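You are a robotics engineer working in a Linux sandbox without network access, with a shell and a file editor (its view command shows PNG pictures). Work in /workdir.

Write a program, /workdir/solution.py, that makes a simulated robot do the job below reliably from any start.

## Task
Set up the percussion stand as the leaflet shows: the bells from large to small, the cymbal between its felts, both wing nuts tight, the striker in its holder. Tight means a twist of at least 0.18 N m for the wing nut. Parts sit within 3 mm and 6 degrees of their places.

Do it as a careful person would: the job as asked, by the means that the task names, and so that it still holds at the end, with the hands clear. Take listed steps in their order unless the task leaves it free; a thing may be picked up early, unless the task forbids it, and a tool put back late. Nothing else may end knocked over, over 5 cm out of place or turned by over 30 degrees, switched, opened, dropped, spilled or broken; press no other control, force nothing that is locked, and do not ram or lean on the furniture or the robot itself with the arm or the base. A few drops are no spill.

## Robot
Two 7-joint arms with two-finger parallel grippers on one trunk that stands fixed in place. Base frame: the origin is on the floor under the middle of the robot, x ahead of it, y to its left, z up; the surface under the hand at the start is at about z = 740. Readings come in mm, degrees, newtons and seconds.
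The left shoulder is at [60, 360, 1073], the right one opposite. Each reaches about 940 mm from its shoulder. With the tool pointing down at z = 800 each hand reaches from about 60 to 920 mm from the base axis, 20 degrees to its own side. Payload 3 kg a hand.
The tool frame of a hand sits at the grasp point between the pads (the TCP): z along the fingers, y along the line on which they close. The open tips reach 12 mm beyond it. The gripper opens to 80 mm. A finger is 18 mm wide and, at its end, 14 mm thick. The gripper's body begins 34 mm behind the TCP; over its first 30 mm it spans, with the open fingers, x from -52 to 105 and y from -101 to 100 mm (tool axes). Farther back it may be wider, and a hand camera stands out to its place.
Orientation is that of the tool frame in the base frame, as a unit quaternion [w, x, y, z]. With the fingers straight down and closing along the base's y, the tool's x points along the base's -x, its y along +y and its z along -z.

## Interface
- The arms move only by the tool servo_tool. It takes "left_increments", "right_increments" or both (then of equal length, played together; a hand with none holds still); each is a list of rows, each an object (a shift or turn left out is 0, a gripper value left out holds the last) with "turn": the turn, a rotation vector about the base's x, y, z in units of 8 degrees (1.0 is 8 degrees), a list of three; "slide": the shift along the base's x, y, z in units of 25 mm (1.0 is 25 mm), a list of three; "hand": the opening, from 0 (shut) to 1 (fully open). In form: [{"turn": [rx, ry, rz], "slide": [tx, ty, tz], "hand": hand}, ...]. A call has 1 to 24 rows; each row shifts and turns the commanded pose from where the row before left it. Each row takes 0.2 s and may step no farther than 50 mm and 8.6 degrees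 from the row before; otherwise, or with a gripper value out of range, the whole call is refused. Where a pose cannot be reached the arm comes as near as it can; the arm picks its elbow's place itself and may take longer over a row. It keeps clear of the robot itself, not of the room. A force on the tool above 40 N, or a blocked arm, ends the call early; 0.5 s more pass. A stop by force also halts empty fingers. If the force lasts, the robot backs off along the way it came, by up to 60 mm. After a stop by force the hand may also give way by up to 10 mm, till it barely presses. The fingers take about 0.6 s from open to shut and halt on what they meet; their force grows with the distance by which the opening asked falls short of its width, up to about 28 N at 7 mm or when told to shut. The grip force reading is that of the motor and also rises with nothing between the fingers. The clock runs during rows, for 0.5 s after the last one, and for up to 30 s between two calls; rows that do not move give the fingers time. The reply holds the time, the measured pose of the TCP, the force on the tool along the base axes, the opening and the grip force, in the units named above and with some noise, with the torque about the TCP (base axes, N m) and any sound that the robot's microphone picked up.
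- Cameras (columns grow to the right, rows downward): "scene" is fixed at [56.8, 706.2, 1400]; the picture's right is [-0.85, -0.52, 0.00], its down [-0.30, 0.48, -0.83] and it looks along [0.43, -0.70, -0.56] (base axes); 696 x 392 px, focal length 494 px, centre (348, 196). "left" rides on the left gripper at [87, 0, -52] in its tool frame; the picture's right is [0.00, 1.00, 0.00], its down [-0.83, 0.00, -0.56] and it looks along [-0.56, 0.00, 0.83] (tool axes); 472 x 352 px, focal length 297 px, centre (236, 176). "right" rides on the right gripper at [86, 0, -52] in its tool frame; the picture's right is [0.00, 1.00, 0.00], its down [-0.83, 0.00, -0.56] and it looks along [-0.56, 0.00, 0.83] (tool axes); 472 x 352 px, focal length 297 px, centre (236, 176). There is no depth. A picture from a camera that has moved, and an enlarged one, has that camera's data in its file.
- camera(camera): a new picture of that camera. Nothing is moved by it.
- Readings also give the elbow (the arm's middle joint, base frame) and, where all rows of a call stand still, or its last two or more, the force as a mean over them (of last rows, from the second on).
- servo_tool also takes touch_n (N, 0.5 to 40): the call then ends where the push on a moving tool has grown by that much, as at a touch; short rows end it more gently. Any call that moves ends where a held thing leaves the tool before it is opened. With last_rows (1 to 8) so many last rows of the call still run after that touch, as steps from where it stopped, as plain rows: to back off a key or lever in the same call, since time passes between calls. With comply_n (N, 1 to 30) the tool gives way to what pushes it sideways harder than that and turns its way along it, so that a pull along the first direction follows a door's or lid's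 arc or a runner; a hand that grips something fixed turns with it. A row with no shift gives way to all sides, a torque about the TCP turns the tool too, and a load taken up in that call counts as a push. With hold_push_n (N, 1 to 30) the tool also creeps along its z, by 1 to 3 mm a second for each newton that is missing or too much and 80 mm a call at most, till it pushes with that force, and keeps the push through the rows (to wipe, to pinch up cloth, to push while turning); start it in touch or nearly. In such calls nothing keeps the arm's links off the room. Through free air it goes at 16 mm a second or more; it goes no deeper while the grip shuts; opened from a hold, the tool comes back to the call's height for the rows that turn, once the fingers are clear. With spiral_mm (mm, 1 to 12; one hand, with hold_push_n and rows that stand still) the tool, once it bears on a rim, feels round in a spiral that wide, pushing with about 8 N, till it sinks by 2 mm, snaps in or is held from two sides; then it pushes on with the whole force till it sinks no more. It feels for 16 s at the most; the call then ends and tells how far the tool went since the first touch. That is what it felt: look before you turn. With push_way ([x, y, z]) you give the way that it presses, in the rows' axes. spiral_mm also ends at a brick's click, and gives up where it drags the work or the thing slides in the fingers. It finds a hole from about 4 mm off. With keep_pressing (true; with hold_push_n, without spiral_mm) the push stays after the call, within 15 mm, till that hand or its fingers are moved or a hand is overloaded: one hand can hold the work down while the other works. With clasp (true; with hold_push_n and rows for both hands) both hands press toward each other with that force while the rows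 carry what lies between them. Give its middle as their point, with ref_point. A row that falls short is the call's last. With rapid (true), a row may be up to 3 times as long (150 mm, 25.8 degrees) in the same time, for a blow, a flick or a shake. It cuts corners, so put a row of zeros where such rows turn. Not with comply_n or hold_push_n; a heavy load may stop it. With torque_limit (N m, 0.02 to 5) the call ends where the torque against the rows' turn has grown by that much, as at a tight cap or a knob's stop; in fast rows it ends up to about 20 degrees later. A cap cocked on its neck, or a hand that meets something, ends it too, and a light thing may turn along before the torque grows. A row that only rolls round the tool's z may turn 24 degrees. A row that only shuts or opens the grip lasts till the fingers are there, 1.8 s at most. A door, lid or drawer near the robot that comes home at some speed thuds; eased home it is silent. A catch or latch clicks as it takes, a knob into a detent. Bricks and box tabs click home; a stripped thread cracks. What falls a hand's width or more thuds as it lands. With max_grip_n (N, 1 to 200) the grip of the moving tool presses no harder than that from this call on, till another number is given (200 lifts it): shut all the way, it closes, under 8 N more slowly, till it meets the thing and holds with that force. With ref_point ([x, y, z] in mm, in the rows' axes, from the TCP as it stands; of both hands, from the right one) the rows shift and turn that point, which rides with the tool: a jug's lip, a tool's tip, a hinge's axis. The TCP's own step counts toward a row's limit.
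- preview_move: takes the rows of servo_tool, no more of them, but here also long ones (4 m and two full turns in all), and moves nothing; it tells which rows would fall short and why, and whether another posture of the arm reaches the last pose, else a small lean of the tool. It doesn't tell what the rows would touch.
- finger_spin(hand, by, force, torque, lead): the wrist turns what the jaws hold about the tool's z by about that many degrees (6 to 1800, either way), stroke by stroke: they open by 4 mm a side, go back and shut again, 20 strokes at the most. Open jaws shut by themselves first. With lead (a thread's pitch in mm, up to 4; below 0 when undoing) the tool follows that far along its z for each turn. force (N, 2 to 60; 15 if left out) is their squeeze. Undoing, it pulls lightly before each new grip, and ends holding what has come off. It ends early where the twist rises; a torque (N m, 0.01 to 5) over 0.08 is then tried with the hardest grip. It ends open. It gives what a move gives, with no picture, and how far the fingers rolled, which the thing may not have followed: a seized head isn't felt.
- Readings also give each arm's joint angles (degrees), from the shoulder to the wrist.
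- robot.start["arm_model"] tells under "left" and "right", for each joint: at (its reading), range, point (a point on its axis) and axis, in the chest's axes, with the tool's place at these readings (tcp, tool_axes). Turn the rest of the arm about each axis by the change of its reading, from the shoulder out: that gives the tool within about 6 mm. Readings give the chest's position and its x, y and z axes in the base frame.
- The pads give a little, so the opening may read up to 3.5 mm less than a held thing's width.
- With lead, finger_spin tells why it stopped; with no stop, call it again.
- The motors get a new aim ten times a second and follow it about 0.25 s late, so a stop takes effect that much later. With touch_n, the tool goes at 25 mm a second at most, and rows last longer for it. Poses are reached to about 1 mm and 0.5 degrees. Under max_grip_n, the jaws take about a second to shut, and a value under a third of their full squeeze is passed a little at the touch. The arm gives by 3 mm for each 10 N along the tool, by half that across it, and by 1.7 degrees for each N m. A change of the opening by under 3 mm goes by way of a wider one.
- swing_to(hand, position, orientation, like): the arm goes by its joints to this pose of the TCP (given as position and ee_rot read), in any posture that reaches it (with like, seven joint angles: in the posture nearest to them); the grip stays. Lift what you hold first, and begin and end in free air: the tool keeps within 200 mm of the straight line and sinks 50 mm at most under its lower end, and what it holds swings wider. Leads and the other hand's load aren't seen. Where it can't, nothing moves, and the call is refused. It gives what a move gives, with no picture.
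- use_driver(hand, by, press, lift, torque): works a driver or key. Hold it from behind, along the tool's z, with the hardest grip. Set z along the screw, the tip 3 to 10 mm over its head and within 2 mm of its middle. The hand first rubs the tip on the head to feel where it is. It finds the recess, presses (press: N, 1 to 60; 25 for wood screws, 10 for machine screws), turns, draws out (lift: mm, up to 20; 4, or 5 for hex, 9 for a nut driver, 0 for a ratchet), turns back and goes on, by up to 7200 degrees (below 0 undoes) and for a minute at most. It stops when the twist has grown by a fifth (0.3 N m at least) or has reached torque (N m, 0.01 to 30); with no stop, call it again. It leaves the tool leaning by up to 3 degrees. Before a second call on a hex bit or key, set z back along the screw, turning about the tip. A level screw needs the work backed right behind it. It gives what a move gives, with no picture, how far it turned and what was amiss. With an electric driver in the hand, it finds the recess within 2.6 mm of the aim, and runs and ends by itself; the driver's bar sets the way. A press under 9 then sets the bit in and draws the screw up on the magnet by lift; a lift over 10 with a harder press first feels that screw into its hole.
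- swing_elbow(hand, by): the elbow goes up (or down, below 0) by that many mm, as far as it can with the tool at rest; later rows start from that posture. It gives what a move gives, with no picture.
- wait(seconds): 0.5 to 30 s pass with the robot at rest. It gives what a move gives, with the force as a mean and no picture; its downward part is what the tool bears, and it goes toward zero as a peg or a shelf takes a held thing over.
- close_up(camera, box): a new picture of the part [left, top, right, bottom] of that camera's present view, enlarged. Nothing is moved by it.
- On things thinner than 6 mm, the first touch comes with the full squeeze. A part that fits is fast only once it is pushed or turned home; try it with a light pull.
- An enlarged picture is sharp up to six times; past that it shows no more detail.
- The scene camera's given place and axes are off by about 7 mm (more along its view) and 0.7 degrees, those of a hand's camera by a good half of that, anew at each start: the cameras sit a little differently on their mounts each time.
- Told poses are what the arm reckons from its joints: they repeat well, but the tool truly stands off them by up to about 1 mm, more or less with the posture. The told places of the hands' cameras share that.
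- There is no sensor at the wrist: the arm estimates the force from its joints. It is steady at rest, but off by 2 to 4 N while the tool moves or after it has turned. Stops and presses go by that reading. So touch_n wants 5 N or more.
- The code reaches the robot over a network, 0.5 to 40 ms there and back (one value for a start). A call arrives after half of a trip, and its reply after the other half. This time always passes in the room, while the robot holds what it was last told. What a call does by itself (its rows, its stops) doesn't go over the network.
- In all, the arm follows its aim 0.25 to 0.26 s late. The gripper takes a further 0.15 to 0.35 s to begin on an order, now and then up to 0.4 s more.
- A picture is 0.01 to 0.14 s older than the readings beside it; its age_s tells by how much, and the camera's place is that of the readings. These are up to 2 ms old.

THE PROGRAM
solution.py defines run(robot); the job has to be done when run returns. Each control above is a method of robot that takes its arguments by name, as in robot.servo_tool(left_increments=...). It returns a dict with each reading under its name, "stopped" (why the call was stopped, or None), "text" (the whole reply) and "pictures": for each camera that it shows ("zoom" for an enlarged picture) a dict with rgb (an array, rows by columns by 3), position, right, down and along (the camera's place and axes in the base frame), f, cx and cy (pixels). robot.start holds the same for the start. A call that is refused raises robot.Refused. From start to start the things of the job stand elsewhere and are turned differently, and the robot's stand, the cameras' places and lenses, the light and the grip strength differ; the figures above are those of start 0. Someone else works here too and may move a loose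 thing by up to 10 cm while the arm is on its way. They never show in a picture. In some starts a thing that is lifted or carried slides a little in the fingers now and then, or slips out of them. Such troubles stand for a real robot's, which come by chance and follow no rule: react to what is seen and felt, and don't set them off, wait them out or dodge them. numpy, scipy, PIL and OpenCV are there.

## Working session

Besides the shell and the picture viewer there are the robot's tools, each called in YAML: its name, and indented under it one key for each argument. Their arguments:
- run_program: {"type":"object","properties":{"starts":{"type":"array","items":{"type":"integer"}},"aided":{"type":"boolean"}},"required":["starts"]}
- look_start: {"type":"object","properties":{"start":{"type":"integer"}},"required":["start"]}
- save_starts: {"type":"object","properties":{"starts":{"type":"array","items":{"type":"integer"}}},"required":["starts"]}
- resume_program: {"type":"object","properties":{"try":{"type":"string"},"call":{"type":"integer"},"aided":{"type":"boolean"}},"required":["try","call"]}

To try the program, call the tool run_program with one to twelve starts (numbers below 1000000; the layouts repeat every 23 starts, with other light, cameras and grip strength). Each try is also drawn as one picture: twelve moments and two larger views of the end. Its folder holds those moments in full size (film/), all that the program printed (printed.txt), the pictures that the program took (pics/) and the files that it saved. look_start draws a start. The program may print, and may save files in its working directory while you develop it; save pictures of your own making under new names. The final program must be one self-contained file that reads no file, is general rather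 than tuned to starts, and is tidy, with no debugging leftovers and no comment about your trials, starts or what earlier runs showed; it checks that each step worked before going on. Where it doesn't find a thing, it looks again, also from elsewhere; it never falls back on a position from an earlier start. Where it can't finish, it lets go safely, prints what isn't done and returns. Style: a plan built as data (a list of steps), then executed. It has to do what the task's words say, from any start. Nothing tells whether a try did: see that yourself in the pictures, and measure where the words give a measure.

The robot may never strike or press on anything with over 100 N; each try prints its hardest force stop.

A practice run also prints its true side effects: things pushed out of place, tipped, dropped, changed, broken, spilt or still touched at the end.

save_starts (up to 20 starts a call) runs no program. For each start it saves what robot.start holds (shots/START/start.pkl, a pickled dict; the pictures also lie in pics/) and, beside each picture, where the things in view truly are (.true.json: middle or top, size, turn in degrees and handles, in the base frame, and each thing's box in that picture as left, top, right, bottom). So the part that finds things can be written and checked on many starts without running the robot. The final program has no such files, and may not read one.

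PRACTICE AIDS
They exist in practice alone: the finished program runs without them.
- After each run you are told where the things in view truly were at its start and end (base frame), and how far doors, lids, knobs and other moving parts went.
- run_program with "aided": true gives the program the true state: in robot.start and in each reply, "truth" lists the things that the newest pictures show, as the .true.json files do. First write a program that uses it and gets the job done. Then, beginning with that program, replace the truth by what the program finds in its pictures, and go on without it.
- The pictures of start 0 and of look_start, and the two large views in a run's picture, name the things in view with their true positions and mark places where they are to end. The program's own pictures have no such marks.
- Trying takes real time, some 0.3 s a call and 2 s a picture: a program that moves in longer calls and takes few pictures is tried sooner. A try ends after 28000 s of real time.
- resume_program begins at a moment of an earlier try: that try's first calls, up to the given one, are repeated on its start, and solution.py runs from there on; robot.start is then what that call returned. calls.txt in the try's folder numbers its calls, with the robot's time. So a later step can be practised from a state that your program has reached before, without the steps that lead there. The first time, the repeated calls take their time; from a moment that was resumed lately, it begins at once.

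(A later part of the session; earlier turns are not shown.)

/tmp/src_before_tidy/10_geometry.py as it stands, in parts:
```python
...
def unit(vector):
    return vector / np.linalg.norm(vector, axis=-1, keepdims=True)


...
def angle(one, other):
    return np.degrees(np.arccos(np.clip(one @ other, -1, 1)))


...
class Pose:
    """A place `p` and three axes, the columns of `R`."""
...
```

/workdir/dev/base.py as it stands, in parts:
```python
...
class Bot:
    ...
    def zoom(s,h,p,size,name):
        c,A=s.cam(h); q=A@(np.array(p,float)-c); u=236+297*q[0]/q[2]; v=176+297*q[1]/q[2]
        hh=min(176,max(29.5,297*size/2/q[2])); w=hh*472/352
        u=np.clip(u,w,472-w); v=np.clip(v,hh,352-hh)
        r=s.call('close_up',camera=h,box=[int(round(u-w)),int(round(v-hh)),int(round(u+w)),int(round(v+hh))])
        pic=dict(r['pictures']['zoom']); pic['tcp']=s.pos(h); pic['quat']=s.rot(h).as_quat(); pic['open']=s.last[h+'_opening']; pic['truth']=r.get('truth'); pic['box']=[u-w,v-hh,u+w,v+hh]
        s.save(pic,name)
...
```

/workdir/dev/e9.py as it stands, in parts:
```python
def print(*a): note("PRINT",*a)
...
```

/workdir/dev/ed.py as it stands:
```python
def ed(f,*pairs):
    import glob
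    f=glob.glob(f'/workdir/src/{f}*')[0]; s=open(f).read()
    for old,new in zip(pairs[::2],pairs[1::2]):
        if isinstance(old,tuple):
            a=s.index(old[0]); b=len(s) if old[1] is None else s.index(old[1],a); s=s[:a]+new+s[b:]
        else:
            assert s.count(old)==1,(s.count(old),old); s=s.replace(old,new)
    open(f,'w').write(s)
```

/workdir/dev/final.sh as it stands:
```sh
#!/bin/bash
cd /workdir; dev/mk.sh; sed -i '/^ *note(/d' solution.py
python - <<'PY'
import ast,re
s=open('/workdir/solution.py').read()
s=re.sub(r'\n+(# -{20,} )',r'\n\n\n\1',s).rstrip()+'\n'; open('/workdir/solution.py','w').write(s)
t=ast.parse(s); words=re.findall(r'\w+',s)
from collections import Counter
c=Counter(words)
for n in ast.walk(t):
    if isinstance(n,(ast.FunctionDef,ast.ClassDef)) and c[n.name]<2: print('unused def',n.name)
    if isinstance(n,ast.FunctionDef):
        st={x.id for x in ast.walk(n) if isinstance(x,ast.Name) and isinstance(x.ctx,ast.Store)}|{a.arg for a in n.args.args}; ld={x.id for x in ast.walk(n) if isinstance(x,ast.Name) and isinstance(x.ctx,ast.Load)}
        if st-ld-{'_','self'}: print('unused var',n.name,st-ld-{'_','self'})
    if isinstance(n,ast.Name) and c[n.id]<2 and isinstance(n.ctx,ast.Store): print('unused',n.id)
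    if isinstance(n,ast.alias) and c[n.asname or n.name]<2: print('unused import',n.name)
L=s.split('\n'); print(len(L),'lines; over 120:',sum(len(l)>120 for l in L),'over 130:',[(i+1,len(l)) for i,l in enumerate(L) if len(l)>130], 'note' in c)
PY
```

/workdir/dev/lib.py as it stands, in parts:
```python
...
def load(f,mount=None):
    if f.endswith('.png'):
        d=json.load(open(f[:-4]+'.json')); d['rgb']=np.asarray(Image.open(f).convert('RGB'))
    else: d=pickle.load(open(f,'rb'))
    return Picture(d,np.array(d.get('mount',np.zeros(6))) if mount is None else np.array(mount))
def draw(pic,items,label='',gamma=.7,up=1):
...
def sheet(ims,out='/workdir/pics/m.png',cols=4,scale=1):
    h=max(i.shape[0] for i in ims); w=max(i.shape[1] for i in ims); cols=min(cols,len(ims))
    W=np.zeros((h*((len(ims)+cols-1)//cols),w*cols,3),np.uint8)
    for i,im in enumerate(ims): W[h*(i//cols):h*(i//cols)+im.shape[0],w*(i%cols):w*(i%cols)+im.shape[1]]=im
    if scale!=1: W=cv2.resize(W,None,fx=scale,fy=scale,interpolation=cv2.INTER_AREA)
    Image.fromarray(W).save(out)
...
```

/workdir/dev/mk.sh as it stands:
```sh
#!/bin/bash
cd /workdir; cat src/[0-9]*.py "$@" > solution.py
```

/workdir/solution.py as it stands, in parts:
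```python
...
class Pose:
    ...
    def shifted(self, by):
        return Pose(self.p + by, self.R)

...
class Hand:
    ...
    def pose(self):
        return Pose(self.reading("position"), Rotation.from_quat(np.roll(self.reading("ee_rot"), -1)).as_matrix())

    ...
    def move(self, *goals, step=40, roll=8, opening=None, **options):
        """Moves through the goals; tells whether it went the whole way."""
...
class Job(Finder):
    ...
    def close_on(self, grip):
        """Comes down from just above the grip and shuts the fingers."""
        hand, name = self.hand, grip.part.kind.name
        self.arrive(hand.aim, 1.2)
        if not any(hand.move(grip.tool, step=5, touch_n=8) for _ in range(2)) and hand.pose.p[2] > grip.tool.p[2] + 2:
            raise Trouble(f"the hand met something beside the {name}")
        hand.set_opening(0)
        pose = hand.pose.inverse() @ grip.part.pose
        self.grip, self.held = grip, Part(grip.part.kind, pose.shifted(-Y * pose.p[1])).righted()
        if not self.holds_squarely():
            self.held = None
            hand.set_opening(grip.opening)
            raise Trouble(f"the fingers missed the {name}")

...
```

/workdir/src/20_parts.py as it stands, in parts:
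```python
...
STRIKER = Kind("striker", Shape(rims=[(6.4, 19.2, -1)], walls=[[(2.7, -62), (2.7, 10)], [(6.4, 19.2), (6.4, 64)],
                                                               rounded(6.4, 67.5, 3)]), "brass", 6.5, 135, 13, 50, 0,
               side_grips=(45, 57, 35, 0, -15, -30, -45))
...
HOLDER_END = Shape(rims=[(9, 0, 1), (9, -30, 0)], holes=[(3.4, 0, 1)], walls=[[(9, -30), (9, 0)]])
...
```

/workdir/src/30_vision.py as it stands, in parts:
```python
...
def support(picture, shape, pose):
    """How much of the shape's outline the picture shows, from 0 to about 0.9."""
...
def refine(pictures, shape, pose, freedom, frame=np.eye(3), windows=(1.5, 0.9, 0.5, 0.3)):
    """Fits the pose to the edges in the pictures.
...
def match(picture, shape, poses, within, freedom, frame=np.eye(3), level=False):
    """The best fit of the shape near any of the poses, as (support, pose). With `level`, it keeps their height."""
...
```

View /workdir/runs/034_start6083/film.png

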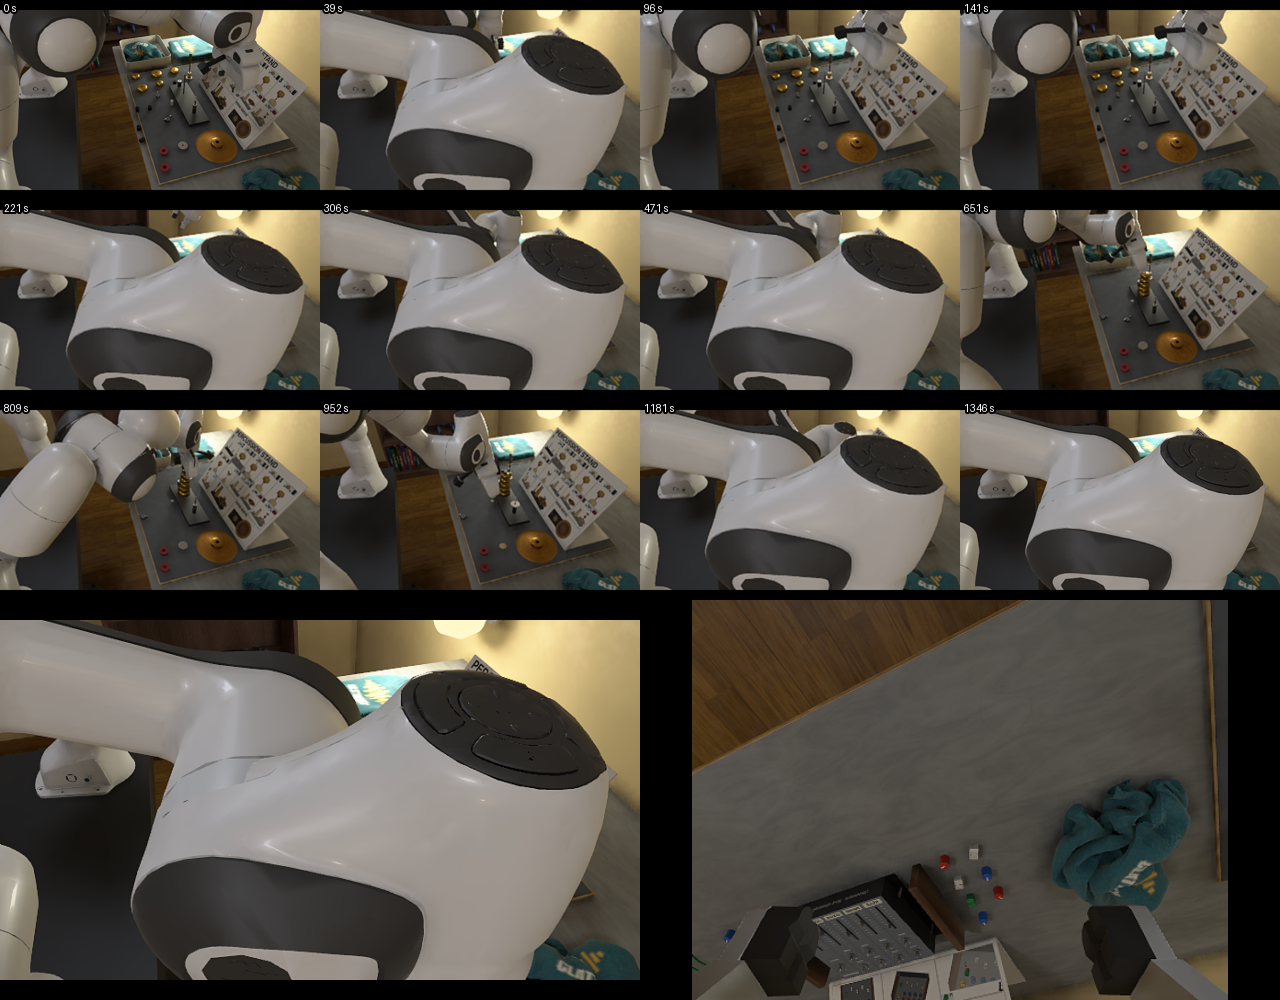

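```bash
cd /workdir/dev; cat > t14.py <<'E'
from lib import *
ims=[]
for r in sorted(glob.glob('../runs/'+sys.argv[1])):
    fs=sorted(glob.glob(r+'/[0-9]*.pkl')) or sorted(glob.glob(r+'/pics/*zoom.png'),key=lambda f:int(f.split('/')[-1].split('_')[0]))
    pics=[load(f) for f in fs[-2:]]
    # meeting point of the two picture centres
    A=np.zeros((3,3)); b=np.zeros(3)
    for p in pics:
        d=unit(((p.size/2-p.centre)/p.f)@p.axes[:2]+p.axes[2]); d=unit(d*[1,1,0]); M=np.eye(3)-np.outer(d,d); A+=M; b+=M@p.eye
    c=np.linalg.lstsq(A,b,rcond=None)[0]; c[2]=830.5
    def both(shape,pose,fr):
        A=np.zeros((3,3)); b=np.zeros(3)
        for p in pics:
            s,q=match(p,shape,[pose],9,fr); d=unit(q.p-p.eye); M=np.eye(3)-np.outer(d,d); A+=M; b+=M@p.eye
        q=refine(pics,shape,Pose(np.linalg.solve(A,b)),fr,windows=(3,2,1.5,.9,.5,.3,.3))
        return q,[round(support(p,shape,q),2) for p in pics]
    try:
        s,ss=both(STRIKER.shape,Pose(c),(9,9,9,9,9,.1)); h,hs=both(HOLDER_END,Pose(s.p-Z*37.5),(9,9,9,.05,.05,.1))
    except Exception as e: print(r,e); continue
    at=lambda z:(s.at(Z*z)-h.p)[:2]
    print(r[8:],ss,hs,'tilt %.1f'%angle(s.axis,Z),'mid',at(0),'%.2f'%np.linalg.norm(at(0)),'rim %.2f'%np.linalg.norm(at(-37.5)),'tip',at(-67.5))
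    ims+=[draw(p,[(STRIKER.shape,s),(HOLDER_END,h)]) for p in pics]
sheet(ims[:6],cols=3,scale=.8)
E
python t14.py "034*"; python t14.py "033*"; python t14.py "029*"; python t14.py "027*"
```

```text
034_start11004 [0.64, 0.61] [0.63, 0.65] tilt 2.2 mid [ 2.65 -0.66] 2.73 rim 1.30 tip [0.2 0.2]
034_start6083 [0.65, 0.62] [0.65, 0.66] tilt 2.6 mid [ 2.66 -1.85] 3.24 rim 1.56 tip [0.31 0.07]
034_start7020 [0.68, 0.64] [0.65, 0.66] tilt 2.1 mid [1.82 0.43] 1.87 rim 0.63 tip [-0.37 -0.66]
033_start10014 [0.61, 0.56] [0.62, 0.62] tilt 1.3 mid [ 1.57 -1.2 ] 1.98 rim 1.14 tip [ 0.12 -0.55]
../runs/033_start11004 Unable to allocate 6.47 TiB for an array with shape (888778452337,) and data type float64
033_start12017 [0.69, 0.45] [0.68, 0.23] tilt 2.2 mid [1.93 0.12] 1.93 rim 0.52 tip [-0.61 -0.16]
033_start7020 [0.55, 0.54] [0.65, 0.34] tilt 1.6 mid [1.8 0. ] 1.80 rim 0.79 tip [-0.04 -0.28]
033_start8010 [0.57, 0.54] [0.66, 0.6] tilt 2.2 mid [ 2.1  -0.17] 2.11 rim 0.70 tip [-0.43  0.14]
033_start9001 [0.7, 0.63] [0.69, 0.68] tilt 2.1 mid [ 1.85 -0.26] 1.87 rim 0.48 tip [-0.66 -0.07]
029_start1012 [0.64, 0.56] [0.61, 0.65] tilt 3.1 mid [1.99 1.58] 2.55 rim 0.51 tip [-0.97 -0.61]
029_start2025 [0.66, 0.46] [0.65, 0.26] tilt 2.2 mid [ 1.08 -2.18] 2.43 rim 0.99 tip [-0.24  0.07]
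029_start3038 [0.69, 0.57] [0.62, 0.56] tilt 0.6 mid [-1.49  0.7 ] 1.65 rim 1.30 tip [-1.01  0.21]
029_start4051 [0.66, 0.55] [0.61, 0.55] tilt 3.5 mid [2.82 1.32] 3.11 rim 0.87 tip [-0.7  -0.81]
029_start5067 [0.52, 0.67] [0.65, 0.36] tilt 3.1 mid [ 2.5  -1.35] 2.84 rim 0.80 tip [-0.87  0.2 ]
029_start6083 [0.66, 0.61] [0.66, 0.63] tilt 2.9 mid [ 2.75 -1.62] 3.19 rim 1.32 tip [-0.29 -0.11]
027_start50 [0.68, 0.56] [0.63, 0.52] tilt 0.2 mid [-0.2  -0.08] 0.22 rim 0.20 tip [-0.19  0.16]
027_start60 [0.69, 0.63] [0.65, 0.64] tilt 3.4 mid [ 2.79 -1.34] 3.10 rim 0.91 tip [-0.95  0.05]
027_start61 [0.4, 0.59] [0.24, 0.67] tilt 1.1 mid [4.32 2.63] 5.06 rim 4.47 tip [3.08 2.58]
027_start64 [0.7, 0.54] [0.21, 0.66] tilt 3.6 mid [2.91 0.43] 2.94 rim 0.62 tip [-1.21 -0.4 ]
027_start66 [0.41, 0.43] [0.4, 0.69] tilt 1.2 mid [-1.73 -5.67] 5.92 rim 6.53 tip [-2.98 -6.38]
027_start68 [0.65, 0.64] [0.65, 0.61] tilt 1.6 mid [ 2.23 -0.29] 2.25 rim 1.19 tip [ 0.32 -0.17]/workdir/src/30_vision.py:100: RuntimeWarning: invalid value encountered in scalar divide
  return scores[v, u] / len(cells), pose.shifted(np.array([u - span, v - span]) * step @ picture.axes[:2])
```

```bash
cd /workdir/dev; python - <<'E'
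from ed import ed
ed('90','''        if not any(hand.move(grip.tool, step=5, touch_n=8) for _ in range(2)) and hand.pose.p[2] > grip.tool.p[2] + 2:
''','''        slowing = [grip.tool.shifted(Z * up) for up in (5, 2, 0)]  # the tips come close to the board
        down = hand.move(*slowing, step=5, touch_n=8) or hand.move(grip.tool, step=3, touch_n=8)
        if not down and hand.pose.p[2] > grip.tool.p[2] + 2:
''')
E
timeout 550 python dry.py "[0,12]"; cd ..; dev/final.sh; cp solution.py final_v4.py; md5sum solution.py; python -c "
for n in (11027,13007,14020,15035,16025,17016,18007,19000,20017,21010,22033,23009): print(n,n%23,end='; ')"
```

```text
0 18 29s 558 find1 cal13 sv1111111 | R L R L
12 18 22s 557 find1 cal13 sv1111111 | R L R L
unused def __matmul__
unused def __str__
1729 lines; over 120: 0 over 130: [] True
9c5664fafa886ed9a88f829070422999  solution.py
11027 10; 13007 12; 14020 13; 15035 16; 16025 17; 17016 19; 18007 21; 19000 2; 20017 7; 21010 11; 22033 22; 23009 9; 
```

run_program:
  starts: [11027,13007,14020,15035,16025,17016,18007,19000,20017,21010]

```text
start 11027: the program ran to its end; ended at 1456 s after 965 calls; force stops 0; side effects: none; picture: runs/035_start11027/film.png
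truly, at the start (base frame, mm): bell spacer middle [573.0, 26.0, 758.0], turned -176.0 degrees; cup bell middle [615.0, 285.0, 757.0], turned 90.0 degrees; bell spacer middle [452.0, 333.0, 750.0], turned 7.0 degrees; cup bell middle [520.0, 195.0, 757.0], turned 90.0 degrees; bell spacer middle [769.0, -59.0, 758.0], turned -20.0 degrees; cup bell middle [710.0, 285.0, 757.0], turned 90.0 degrees; bell spacer middle [612.0, 14.0, 758.0], turned 155.0 degrees; cup bell middle [520.0, 285.0, 757.0], turned 90.0 degrees; bell spacer middle [453.0, 249.0, 747.0], turned -82.0 degrees; cup bell middle [610.0, 205.0, 757.0], turned 90.0 degrees; seat washer middle [590.0, -170.0, 754.0], turned 90.0 degrees; cymbal sleeve middle [481.0, -63.0, 760.0], turned -152.0 degrees; cymbal felt middle [515.0, -175.0, 754.0], turned 90.0 degrees; china cymbal middle [710.0, -202.0, 760.0], turned 90.0 degrees; cymbal felt middle [515.0, -240.0, 754.0], turned 90.0 degrees; bell striker middle [764.0, 217.0, 820.0], turned 90.0 degrees
truly, at the end (base frame, mm): bell spacer middle [689.0, 94.0, 795.0], turned -176.0 degrees; cup bell middle [689.0, 95.0, 776.0], turned 4.0 degrees; bell spacer middle [690.0, 94.0, 862.0], turned -12.0 degrees; cup bell middle [690.0, 94.0, 798.0], turned 102.0 degrees; bell spacer middle [689.0, 95.0, 817.0], turned -10.0 degrees; cup bell middle [690.0, 94.0, 821.0], turned -3.0 degrees; bell spacer middle [690.0, 95.0, 773.0], turned 151.0 degrees; cup bell middle [689.0, 94.0, 843.0], turned 12.0 degrees; bell spacer middle [690.0, 94.0, 840.0], turned 175.0 degrees; cup bell middle [690.0, 94.0, 866.0], turned 71.0 degrees; seat washer middle [690.0, -30.0, 810.0], turned 82.0 degrees; cymbal sleeve middle [689.0, -30.0, 824.0], turned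 -154.0 degrees; china cymbal middle [689.0, -30.0, 814.0], turned 105.0 degrees; cymbal felt middle [689.0, -30.0, 831.0], turned 98.0 degrees; bell striker middle [691.0, 152.0, 830.0], turned 80.0 degrees; wing nut middle [689.0, -30.0, 848.0], turned 57.0 degrees
Setback: the spacer is no longer where it was.
The stand is set up.

start 13007: the program ran to its end; ended at 1266 s after 873 calls; force stops 0; side effects: none; picture: runs/035_start13007/film.png
truly, at the start (base frame, mm): bell spacer middle [367.0, -29.0, 758.0], turned 47.0 degrees; cup bell middle [515.0, 285.0, 757.0], turned 90.0 degrees; bell spacer middle [354.0, -148.0, 750.0], turned -62.0 degrees; cup bell middle [420.0, 195.0, 757.0], turned 90.0 degrees; bell spacer middle [497.0, -125.0, 758.0], turned -98.0 degrees; cup bell middle [610.0, 285.0, 757.0], turned 90.0 degrees; bell spacer middle [504.0, -286.0, 758.0], turned 119.0 degrees; cup bell middle [402.0, 290.0, 757.0], turned -9.0 degrees; bell spacer middle [661.0, -33.0, 758.0], turned -27.0 degrees; cup bell middle [510.0, 205.0, 757.0], turned 90.0 degrees; seat washer middle [490.0, -170.0, 754.0], turned 90.0 degrees; cymbal sleeve middle [367.0, 14.0, 760.0], turned 64.0 degrees; cymbal felt middle [422.0, -167.0, 754.0], turned -49.0 degrees; china cymbal middle [610.0, -202.0, 760.0], turned 90.0 degrees; cymbal felt middle [415.0, -240.0, 754.0], turned 90.0 degrees; bell striker middle [664.0, 217.0, 820.0], turned 90.0 degrees
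truly, at the end (base frame, mm): bell spacer middle [591.0, 96.0, 817.0], turned 85.0 degrees; cup bell middle [591.0, 96.0, 776.0], turned 3.0 degrees; bell spacer middle [591.0, 96.0, 840.0], turned -51.0 degrees; cup bell middle [591.0, 96.0, 799.0], turned 87.0 degrees; bell spacer middle [591.0, 96.0, 795.0], turned -37.0 degrees; cup bell middle [591.0, 96.0, 821.0], turned -5.0 degrees; cup bell middle [592.0, 96.0, 843.0], turned -50.0 degrees; bell spacer middle [591.0, 96.0, 773.0], turned -33.0 degrees; cup bell middle [592.0, 96.0, 866.0], turned 94.0 degrees; cymbal sleeve middle [591.0, -29.0, 824.0], turned 64.0 degrees; china cymbal middle [590.0, -29.0, 814.0], turned 100.0 degrees; cymbal felt middle [590.0, -29.0, 831.0], turned 94.0 degrees; bell striker middle [593.0, 153.0, 830.0], turned 81.0 degrees; wing nut middle [591.0, -29.0, 848.0], turned 10.0 degrees; wing nut middle [591.0, 96.0, 885.0], turned -7.0 degrees; band t-shirt middle [496.0, 470.0, 771.0], its own corners (two of the hem, then the upper outer ends) [[596.0, 416.0, 746.0], [495.0, 526.0, 745.0], [497.0, 515.0, 762.0], [531.0, 388.0, 745.0]], the middle of its top edge [426.0, 495.0, 751.0], 21% lying open
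The stand is set up.

start 14020: the program ran to its end; ended at 1231 s after 880 calls; force stops 0; side effects: none; picture: runs/035_start14020/film.png
truly, at the start (base frame, mm): bell spacer middle [417.0, 138.0, 758.0], turned -10.0 degrees; cup bell middle [565.0, 435.0, 757.0], turned 90.0 degrees; bell spacer middle [573.0, 169.0, 758.0], turned -171.0 degrees; cup bell middle [470.0, 345.0, 757.0], turned 90.0 degrees; bell spacer middle [472.0, 31.0, 758.0], turned 175.0 degrees; cup bell middle [657.0, 417.0, 757.0], turned 2.0 degrees; bell spacer middle [447.0, 238.0, 758.0], turned 19.0 degrees; cup bell middle [458.0, 413.0, 757.0], turned -22.0 degrees; bell spacer middle [466.0, 183.0, 758.0], turned 141.0 degrees; cup bell middle [560.0, 355.0, 757.0], turned 90.0 degrees; seat washer middle [540.0, -20.0, 754.0], turned 90.0 degrees; cymbal sleeve middle [536.0, 184.0, 760.0], turned -123.0 degrees; cymbal felt middle [465.0, -25.0, 754.0], turned 90.0 degrees; china cymbal middle [660.0, -52.0, 760.0], turned 90.0 degrees; cymbal felt middle [465.0, -90.0, 754.0], turned 90.0 degrees; bell striker middle [714.0, 367.0, 820.0], turned 90.0 degrees
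truly, at the end (base frame, mm): bell spacer middle [642.0, 245.0, 840.0], turned 0.0 degrees; cup bell middle [642.0, 245.0, 776.0], turned 23.0 degrees; cup bell middle [642.0, 246.0, 798.0], turned 126.0 degrees; bell spacer middle [642.0, 246.0, 862.0], turned -127.0 degrees; cup bell middle [641.0, 245.0, 821.0], turned 31.0 degrees; bell spacer middle [642.0, 245.0, 817.0], turned 21.0 degrees; cup bell middle [641.0, 245.0, 843.0], turned -71.0 degrees; bell spacer middle [641.0, 245.0, 795.0], turned 158.0 degrees; cup bell middle [642.0, 245.0, 866.0], turned 84.0 degrees; cymbal sleeve middle [639.0, 121.0, 824.0], turned -57.0 degrees; china cymbal middle [640.0, 120.0, 814.0], turned 65.0 degrees; cymbal felt middle [639.0, 120.0, 831.0], turned 67.0 degrees; bell striker middle [644.0, 302.0, 830.0], turned 90.0 degrees; wing nut middle [640.0, 120.0, 848.0], turned -120.0 degrees; wing nut middle [641.0, 245.0, 886.0], turned 164.0 degrees; band t-shirt middle [546.0, 620.0, 771.0], its own corners (two of the hem, then the upper outer ends) [[646.0, 566.0, 746.0], [545.0, 676.0, 745.0], [547.0, 665.0, 762.0], [581.0, 538.0, 745.0]], the middle of its top edge [476.0, 645.0, 751.0], 21% lying open
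Setback: the spacer has left the fingers.
The stand is set up.

start 15035: the program ran to its end; ended at 1481 s after 1012 calls; force stops 0; side effects: none; picture: runs/035_start15035/film.png
truly, at the start (base frame, mm): bell spacer middle [663.0, 225.0, 758.0], turned -98.0 degrees; cup bell middle [665.0, 385.0, 757.0], turned 90.0 degrees; bell spacer middle [501.0, 20.0, 750.0], turned 100.0 degrees; cup bell middle [559.0, 310.0, 757.0], turned -79.0 degrees; bell spacer middle [607.0, -23.0, 758.0], turned 148.0 degrees; cup bell middle [760.0, 385.0, 757.0], turned 90.0 degrees; bell spacer middle [659.0, -167.0, 758.0], turned -34.0 degrees; cup bell middle [570.0, 385.0, 757.0], turned 90.0 degrees; bell spacer middle [655.0, 20.0, 758.0], turned -45.0 degrees; cup bell middle [660.0, 305.0, 757.0], turned 90.0 degrees; seat washer middle [640.0, -70.0, 754.0], turned 90.0 degrees; cymbal sleeve middle [816.0, 57.0, 760.0], turned 22.0 degrees; cymbal felt middle [565.0, -75.0, 754.0], turned 90.0 degrees; china cymbal middle [760.0, -102.0, 760.0], turned 90.0 degrees; cymbal felt middle [565.0, -140.0, 754.0], turned 90.0 degrees; bell striker middle [814.0, 317.0, 820.0], turned 90.0 degrees
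truly, at the end (base frame, mm): bell spacer middle [741.0, 195.0, 773.0], turned -111.0 degrees; cup bell middle [742.0, 195.0, 776.0], turned 18.0 degrees; bell spacer middle [742.0, 195.0, 840.0], turned 114.0 degrees; cup bell middle [741.0, 195.0, 798.0], turned -117.0 degrees; bell spacer middle [741.0, 195.0, 817.0], turned 144.0 degrees; cup bell middle [741.0, 196.0, 821.0], turned 5.0 degrees; bell spacer middle [742.0, 195.0, 862.0], turned -25.0 degrees; cup bell middle [742.0, 195.0, 843.0], turned 25.0 degrees; bell spacer middle [742.0, 196.0, 795.0], turned -30.0 degrees; cup bell middle [742.0, 195.0, 866.0], turned 89.0 degrees; seat washer middle [741.0, 70.0, 810.0], turned 81.0 degrees; cymbal sleeve middle [740.0, 70.0, 824.0], turned -44.0 degrees; cymbal felt middle [740.0, 70.0, 818.0], turned 90.0 degrees; china cymbal middle [741.0, 71.0, 814.0], turned 93.0 degrees; bell striker middle [744.0, 253.0, 830.0], turned 90.0 degrees; wing nut middle [740.0, 70.0, 848.0], turned -124.0 degrees
Setback: the spacer is no longer where it was.
The stand is set up.

start 16025: the program ran to its end; ended at 1370 s after 941 calls; force stops 0; side effects: none; picture: runs/035_start16025/film.png
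truly, at the start (base frame, mm): bell spacer middle [818.0, 319.0, 758.0], turned -161.0 degrees; cup bell middle [665.0, 335.0, 757.0], turned 90.0 degrees; bell spacer middle [528.0, -119.0, 758.0], turned -179.0 degrees; cup bell middle [583.0, 235.0, 757.0], turned 141.0 degrees; bell spacer middle [531.0, 128.0, 758.0], turned -66.0 degrees; cup bell middle [760.0, 335.0, 757.0], turned 90.0 degrees; bell spacer middle [501.0, 10.0, 747.0], turned -90.0 degrees; cup bell middle [589.0, 320.0, 757.0], turned -63.0 degrees; bell spacer middle [611.0, 81.0, 758.0], turned -47.0 degrees; cup bell middle [660.0, 255.0, 757.0], turned 90.0 degrees; seat washer middle [640.0, -120.0, 754.0], turned 90.0 degrees; cymbal sleeve middle [824.0, 87.0, 760.0], turned -137.0 degrees; cymbal felt middle [565.0, -125.0, 754.0], turned 90.0 degrees; china cymbal middle [760.0, -152.0, 760.0], turned 90.0 degrees; cymbal felt middle [565.0, -190.0, 754.0], turned 90.0 degrees; bell striker middle [814.0, 267.0, 820.0], turned 90.0 degrees
truly, at the end (base frame, mm): bell spacer middle [741.0, 144.0, 795.0], turned -35.0 degrees; cup bell middle [741.0, 145.0, 776.0], turned 18.0 degrees; cup bell middle [741.0, 145.0, 798.0], turned 162.0 degrees; bell spacer middle [742.0, 145.0, 817.0], turned -73.0 degrees; cup bell middle [741.0, 144.0, 821.0], turned -4.0 degrees; bell spacer middle [741.0, 144.0, 840.0], turned -174.0 degrees; cup bell middle [742.0, 145.0, 843.0], turned -142.0 degrees; bell spacer middle [742.0, 145.0, 773.0], turned -52.0 degrees; cup bell middle [742.0, 145.0, 866.0], turned 75.0 degrees; cymbal sleeve middle [741.0, 20.0, 824.0], turned -162.0 degrees; china cymbal middle [741.0, 19.0, 814.0], turned 99.0 degrees; cymbal felt middle [741.0, 19.0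, 831.0], turned 76.0 degrees; bell striker middle [744.0, 201.0, 830.0], turned 95.0 degrees; wing nut middle [740.0, 20.0, 848.0], turned -104.0 degrees; wing nut middle [741.0, 145.0, 886.0], turned 148.0 degrees; band t-shirt middle [646.0, 520.0, 771.0], its own corners (two of the hem, then the upper outer ends) [[746.0, 466.0, 746.0], [645.0, 576.0, 745.0], [647.0, 565.0, 762.0], [681.0, 438.0, 745.0]], the middle of its top edge [576.0, 545.0, 751.0], 21% lying open
Setback: the 58 mm bell sits askew in the fingers.
Setback: a move ended early (stopped in row 4 (left hand): the held thing left the tool; the commanded pose is now the measured one).
The stand is set up.

start 17016: the program ran to its end; ended at 1626 s after 1056 calls; force stops 0; side effects: none; picture: runs/035_start17016/film.png
truly, at the start (base frame, mm): bell spacer middle [349.0, 441.0, 747.0], turned -88.0 degrees; cup bell middle [530.0, 445.0, 757.0], turned 59.0 degrees; bell spacer middle [352.0, 103.0, 747.0], turned -73.0 degrees; cup bell middle [420.0, 345.0, 757.0], turned 90.0 degrees; bell spacer middle [385.0, 61.0, 758.0], turned 150.0 degrees; cup bell middle [610.0, 435.0, 757.0], turned 90.0 degrees; bell spacer middle [476.0, 304.0, 758.0], turned 63.0 degrees; cup bell middle [420.0, 435.0, 757.0], turned 90.0 degrees; bell spacer middle [354.0, -20.0, 750.0], turned 98.0 degrees; cup bell middle [510.0, 355.0, 757.0], turned 90.0 degrees; seat washer middle [490.0, -20.0, 754.0], turned 90.0 degrees; cymbal sleeve middle [395.0, -129.0, 760.0], turned 112.0 degrees; cymbal felt middle [415.0, -25.0, 754.0], turned 90.0 degrees; china cymbal middle [610.0, -52.0, 760.0], turned 90.0 degrees; cymbal felt middle [415.0, -90.0, 754.0], turned 90.0 degrees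; bell striker middle [664.0, 367.0, 820.0], turned 90.0 degrees
truly, at the end (base frame, mm): cup bell middle [590.0, 246.0, 776.0], turned -8.0 degrees; cup bell middle [590.0, 247.0, 798.0], turned 116.0 degrees; cup bell middle [590.0, 246.0, 821.0], turned 10.0 degrees; bell spacer middle [590.0, 246.0, 773.0], turned 57.0 degrees; cup bell middle [590.0, 246.0, 843.0], turned 31.0 degrees; cup bell middle [590.0, 246.0, 866.0], turned 83.0 degrees; china cymbal middle [588.0, 122.0, 815.0], turned 102.0 degrees; cymbal felt middle [588.0, 121.0, 833.0], turned 96.0 degrees; bell striker middle [591.0, 306.0, 830.0], turned 89.0 degrees; wing nut middle [589.0, 121.0, 850.0], turned 155.0 degrees; wing nut middle [590.0, 246.0, 886.0], turned -13.0 degrees; band t-shirt middle [496.0, 619.0, 771.0], its own corners (two of the hem, then the upper outer ends) [[596.0, 565.0, 746.0], [495.0, 676.0, 745.0], [497.0, 665.0, 762.0], [532.0, 538.0, 745.0]], the middle of its top edge [426.0, 645.0, 751.0], 21% lying open; shirt basket middle [500.0, 630.0, 770.0], turned -90.0 degrees; white fader cap middle [640.0, -502.0, 747.0], turned -115.0 degrees
The stand is set up.

start 18007: the program ran to its end; ended at 1195 s after 819 calls; force stops 0; side effects: none; picture: runs/035_start18007/film.png
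truly, at the start (base frame, mm): bell spacer middle [606.0, 4.0, 758.0], turned -73.0 degrees; cup bell middle [665.0, 385.0, 757.0], turned 90.0 degrees; bell spacer middle [809.0, 90.0, 758.0], turned 108.0 degrees; cup bell middle [570.0, 295.0, 757.0], turned 90.0 degrees; bell spacer middle [634.0, 261.0, 758.0], turned 65.0 degrees; cup bell middle [760.0, 385.0, 757.0], turned 90.0 degrees; bell spacer middle [521.0, 93.0, 758.0], turned -143.0 degrees; cup bell middle [570.0, 385.0, 757.0], turned 90.0 degrees; bell spacer middle [818.0, 158.0, 758.0], turned 133.0 degrees; cup bell middle [660.0, 305.0, 757.0], turned 90.0 degrees; seat washer middle [640.0, -70.0, 754.0], turned 90.0 degrees; cymbal sleeve middle [665.0, -187.0, 760.0], turned -60.0 degrees; cymbal felt middle [565.0, -75.0, 754.0], turned 90.0 degrees; china cymbal middle [760.0, -102.0, 760.0], turned 90.0 degrees; cymbal felt middle [572.0, -128.0, 754.0], turned 120.0 degrees; bell striker middle [814.0, 317.0, 820.0], turned 90.0 degrees
truly, at the end (base frame, mm): bell spacer middle [740.0, 196.0, 840.0], turned -70.0 degrees; cup bell middle [739.0, 196.0, 776.0], turned 18.0 degrees; bell spacer middle [739.0, 197.0, 817.0], turned 109.0 degrees; cup bell middle [740.0, 197.0, 798.0], turned 116.0 degrees; bell spacer middle [739.0, 197.0, 795.0], turned 35.0 degrees; cup bell middle [739.0, 197.0, 821.0], turned 6.0 degrees; bell spacer middle [739.0, 197.0, 862.0], turned -130.0 degrees; cup bell middle [740.0, 197.0, 843.0], turned 26.0 degrees; bell spacer middle [740.0, 197.0, 773.0], turned 131.0 degrees; cup bell middle [739.0, 197.0, 866.0], turned 90.0 degrees; china cymbal middle [739.0, 71.0, 814.0], turned 100.0 degrees; cymbal felt middle [739.0, 72.0, 831.0],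 turned 99.0 degrees; bell striker middle [742.0, 254.0, 830.0], turned 90.0 degrees; wing nut middle [739.0, 72.0, 848.0], turned -63.0 degrees; wing nut middle [739.0, 197.0, 886.0], turned 166.0 degrees; band t-shirt middle [646.0, 570.0, 771.0], its own corners (two of the hem, then the upper outer ends) [[746.0, 516.0, 746.0], [645.0, 626.0, 745.0], [647.0, 615.0, 762.0], [681.0, 488.0, 745.0]], the middle of its top edge [576.0, 595.0, 751.0], 21% lying open
The stand is set up.

start 19000: the program ran to its end; ended at 1641 s after 1128 calls; force stops 0; side effects: none; picture: runs/035_start19000/film.png
truly, at the start (base frame, mm): bell spacer middle [834.0, 210.0, 758.0], turned -32.0 degrees; cup bell middle [665.0, 235.0, 757.0], turned 90.0 degrees; bell spacer middle [502.0, 187.0, 747.0], turned 80.0 degrees; cup bell middle [570.0, 145.0, 757.0], turned 90.0 degrees; bell spacer middle [525.0, 244.0, 758.0], turned -81.0 degrees; cup bell middle [760.0, 235.0, 757.0], turned 90.0 degrees; bell spacer middle [523.0, -109.0, 758.0], turned 54.0 degrees; cup bell middle [584.0, 232.0, 757.0], turned -143.0 degrees; bell spacer middle [666.0, 109.0, 758.0], turned 173.0 degrees; cup bell middle [660.0, 155.0, 757.0], turned 90.0 degrees; seat washer middle [640.0, -220.0, 754.0], turned 90.0 degrees; cymbal sleeve middle [655.0, -178.0, 760.0], turned -74.0 degrees; cymbal felt middle [565.0, -225.0, 754.0], turned 90.0 degrees; china cymbal middle [760.0, -252.0, 760.0], turned 90.0 degrees; cymbal felt middle [565.0, -290.0, 754.0], turned 90.0 degrees; bell striker middle [814.0, 167.0, 820.0], turned 90.0 degrees
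truly, at the end (base frame, mm): bell spacer middle [742.0, 44.0, 795.0], turned -75.0 degrees; cup bell middle [741.0, 45.0, 776.0], turned 8.0 degrees; cup bell middle [741.0, 44.0, 798.0], turned 112.0 degrees; cup bell middle [742.0, 44.0, 821.0], turned -5.0 degrees; cup bell middle [742.0, 44.0, 843.0], turned 142.0 degrees; bell spacer middle [742.0, 45.0, 773.0], turned -161.0 degrees; cup bell middle [742.0, 44.0, 866.0], turned 79.0 degrees; china cymbal middle [741.0, -81.0, 814.0], turned 100.0 degrees; cymbal felt middle [740.0, -81.0, 831.0], turned 95.0 degrees; bell striker middle [743.0, 100.0, 830.0], turned 80.0 degrees; wing nut middle [741.0, -81.0, 848.0], turned -72.0 degrees; wing nut middle [741.0, 44.0, 886.0], turned -7.0 degrees; band t-shirt middle [646.0, 419.0, 771.0], its own corners (two of the hem, then the upper outer ends) [[746.0, 365.0, 746.0], [645.0, 476.0, 745.0], [647.0, 465.0, 762.0], [682.0, 338.0, 745.0]], the middle of its top edge [576.0, 445.0, 751.0], 21% lying open; shirt basket middle [650.0, 430.0, 770.0], turned -90.0 degrees
Setback: a move ended early (stopped in row 4 (right hand): the held thing left the tool; the commanded pose is now the measured one).
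The stand is set up.

start 20017: the program ran to its end; ended at 1254 s after 893 calls; force stops 0; side effects: none; picture: runs/035_start20017/film.png
truly, at the start (base frame, mm): bell spacer middle [327.0, 67.0, 758.0], turned 158.0 degrees; cup bell middle [465.0, 285.0, 757.0], turned 90.0 degrees; bell spacer middle [303.0, -216.0, 747.0], turned 77.0 degrees; cup bell middle [370.0, 195.0, 757.0], turned 90.0 degrees; bell spacer middle [396.0, -303.0, 750.0], turned -129.0 degrees; cup bell middle [560.0, 285.0, 757.0], turned 90.0 degrees; bell spacer middle [352.0, 134.0, 758.0], turned -109.0 degrees; cup bell middle [370.0, 285.0, 757.0], turned 90.0 degrees; bell spacer middle [399.0, -62.0, 758.0], turned -97.0 degrees; cup bell middle [460.0, 205.0, 757.0], turned 90.0 degrees; seat washer middle [440.0, -170.0, 754.0], turned 90.0 degrees; cymbal sleeve middle [432.0, -246.0, 760.0], turned 156.0 degrees; cymbal felt middle [374.0, -163.0, 754.0], turned -14.0 degrees; china cymbal middle [560.0, -202.0, 760.0], turned 90.0 degrees; cymbal felt middle [365.0, -240.0, 754.0], turned 90.0 degrees; bell striker middle [614.0, 217.0, 820.0], turned 90.0 degrees
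truly, at the end (base frame, mm): cup bell middle [540.0, 95.0, 776.0], turned 34.0 degrees; cup bell middle [540.0, 96.0, 799.0], turned 68.0 degrees; cup bell middle [540.0, 95.0, 821.0], turned -4.0 degrees; cup bell middle [540.0, 96.0, 843.0], turned 41.0 degrees; cup bell middle [541.0, 95.0, 866.0], turned 80.0 degrees; cymbal sleeve middle [539.0, -29.0, 825.0], turned 149.0 degrees; china cymbal middle [540.0, -29.0, 815.0], turned 85.0 degrees; cymbal felt middle [539.0, -29.0, 833.0], turned 87.0 degrees; bell striker middle [542.0, 152.0, 830.0], turned 81.0 degrees; wing nut middle [540.0, -30.0, 850.0], turned -19.0 degrees; wing nut middle [540.0, 95.0, 886.0], turned 161.0 degrees; band t-shirt middle [446.0, 470.0, 771.0], its own corners (two of the hem, then the upper outer ends) [[546.0, 416.0, 746.0], [445.0, 526.0, 745.0], [447.0, 515.0, 762.0], [481.0, 388.0, 745.0]], the middle of its top edge [376.0, 495.0, 751.0], 21% lying open; shirt basket middle [450.0, 480.0, 770.0], turned -90.0 degrees; white fader cap middle [590.0, -652.0, 747.0], turned -115.0 degrees; band t-shirt middle [667.0, -437.0, 770.0], its own corners (two of the hem, then the upper outer ends) [[561.0, -396.0, 743.0], [661.0, -503.0, 741.0], [670.0, -478.0, 741.0], [632.0, -356.0, 741.0]], the middle of its top edge [746.0, -449.0, 744.0], 19% lying open; blue mixer knob middle [645.0, -652.0, 749.0], turned -103.0 degrees
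Setback: the wing nut is no longer where it was.
The stand is set up.

start 21010: the program ran to its end; ended at 1803 s after 1191 calls; force stops 0; side effects: none; picture: runs/035_start21010/film.png
truly, at the start (base frame, mm): bell spacer middle [472.0, 54.0, 758.0], turned 57.0 degrees; cup bell middle [565.0, 285.0, 757.0], turned 90.0 degrees; bell spacer middle [403.0, -37.0, 750.0], turned -2.0 degrees; cup bell middle [470.0, 195.0, 757.0], turned 90.0 degrees; bell spacer middle [419.0, 60.0, 758.0], turned 24.0 degrees; cup bell middle [660.0, 285.0, 757.0], turned 90.0 degrees; bell spacer middle [403.0, -96.0, 747.0], turned -67.0 degrees; cup bell middle [460.0, 293.0, 757.0], turned 28.0 degrees; bell spacer middle [631.0, 191.0, 758.0], turned 174.0 degrees; cup bell middle [560.0, 205.0, 757.0], turned 90.0 degrees; seat washer middle [540.0, -170.0, 754.0], turned 90.0 degrees; cymbal sleeve middle [572.0, 55.0, 760.0], turned 161.0 degrees; cymbal felt middle [465.0, -175.0, 754.0], turned 90.0 degrees; china cymbal middle [660.0, -202.0, 760.0], turned 90.0 degrees; cymbal felt middle [449.0, -240.0, 754.0], turned 32.0 degrees; bell striker middle [714.0, 217.0, 820.0], turned 90.0 degrees
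truly, at the end (base frame, mm): bell spacer middle [641.0, 96.0, 795.0], turned 59.0 degrees; cup bell middle [643.0, 96.0, 776.0], turned 3.0 degrees; bell spacer middle [642.0, 96.0, 840.0], turned -6.0 degrees; cup bell middle [642.0, 96.0, 798.0], turned 97.0 degrees; bell spacer middle [642.0, 96.0, 817.0], turned 25.0 degrees; cup bell middle [642.0, 97.0, 821.0], turned 0.0 degrees; bell spacer middle [642.0, 96.0, 862.0], turned 26.0 degrees; cup bell middle [642.0, 96.0, 843.0], turned -32.0 degrees; bell spacer middle [642.0, 96.0, 773.0], turned -98.0 degrees; cup bell middle [643.0, 96.0, 866.0], turned 94.0 degrees; cymbal sleeve middle [642.0, -28.0, 824.0], turned -162.0 degrees; china cymbal middle [642.0, -29.0, 814.0], turned 101.0 degrees; cymbal felt middle [642.0, -29.0, 831.0], turned 32.0 degrees; bell striker middle [644.0, 153.0, 830.0], turned 80.0 degrees; wing nut middle [641.0, -29.0, 848.0], turned 103.0 degrees; wing nut middle [642.0, 96.0, 886.0], turned 178.0 degrees
Setback: the 53 mm bell does not go on.
Setback: the 48 mm bell does not go on.
Setback: the 43 mm bell does not go on.
The stand is set up.
```

```bash
cd /workdir; python - <<'E'
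import pickle,glob
for r in sorted(glob.glob('runs/034*'))+sorted(glob.glob('runs/026*')):
    fs=sorted(glob.glob(r+'/[0-9]*.pkl')); last=None; print(r)
    for f in fs[-45:]:
        d=pickle.load(open(f,'rb')); T=d.get('truth') or []
        s={t['name'][-6:]+str(int(t['centre'][2]>825)):(t['centre'][2],t.get('tilt')) for t in T if t.get('centre',[0,0,0])[2]>800 and t['centre'][2]<852 and t['name'] in('china cymbal','cymbal felt','wing nut','cymbal sleeve')}
        if s!=last and ' felt1' in s: print('  ',f[-8:-4],s)
        last=s
E
cd dev; python - <<'E'
from lib import *
ims=[]
for r in ('17016','20017','18007'):
    fs=sorted(glob.glob(f'../runs/035_start{r}/pics/*zoom.png'),key=lambda f:int(f.split('/')[-1].split('_')[0]))
    ns=[int(f.split('/')[-1].split('_')[0]) for f in fs]
    i=max(k for k in range(1,len(ns)) if ns[k]-ns[k-1]>30)
    print(r,ns[i-10:i+3])
    ims+=[draw(load(fs[k]),[],r+' '+str(ns[k])) for k in (i-1,i)]
sheet(ims[0::2]+ims[1::2],cols=3)
E
```

```text
runs/034_start11004
runs/034_start6083
runs/034_start7020
runs/026_start12
runs/026_start13
runs/026_start6
runs/026_start8
17016 [946, 950, 955, 956, 965, 972, 975, 980, 984, 985, 1081, 1086, 1089]
20017 [792, 793, 794, 795, 796, 801, 804, 808, 812, 813, 918, 923, 926]
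18007 [712, 717, 721, 722, 730, 735, 739, 743, 747, 748, 836, 842, 845]
```

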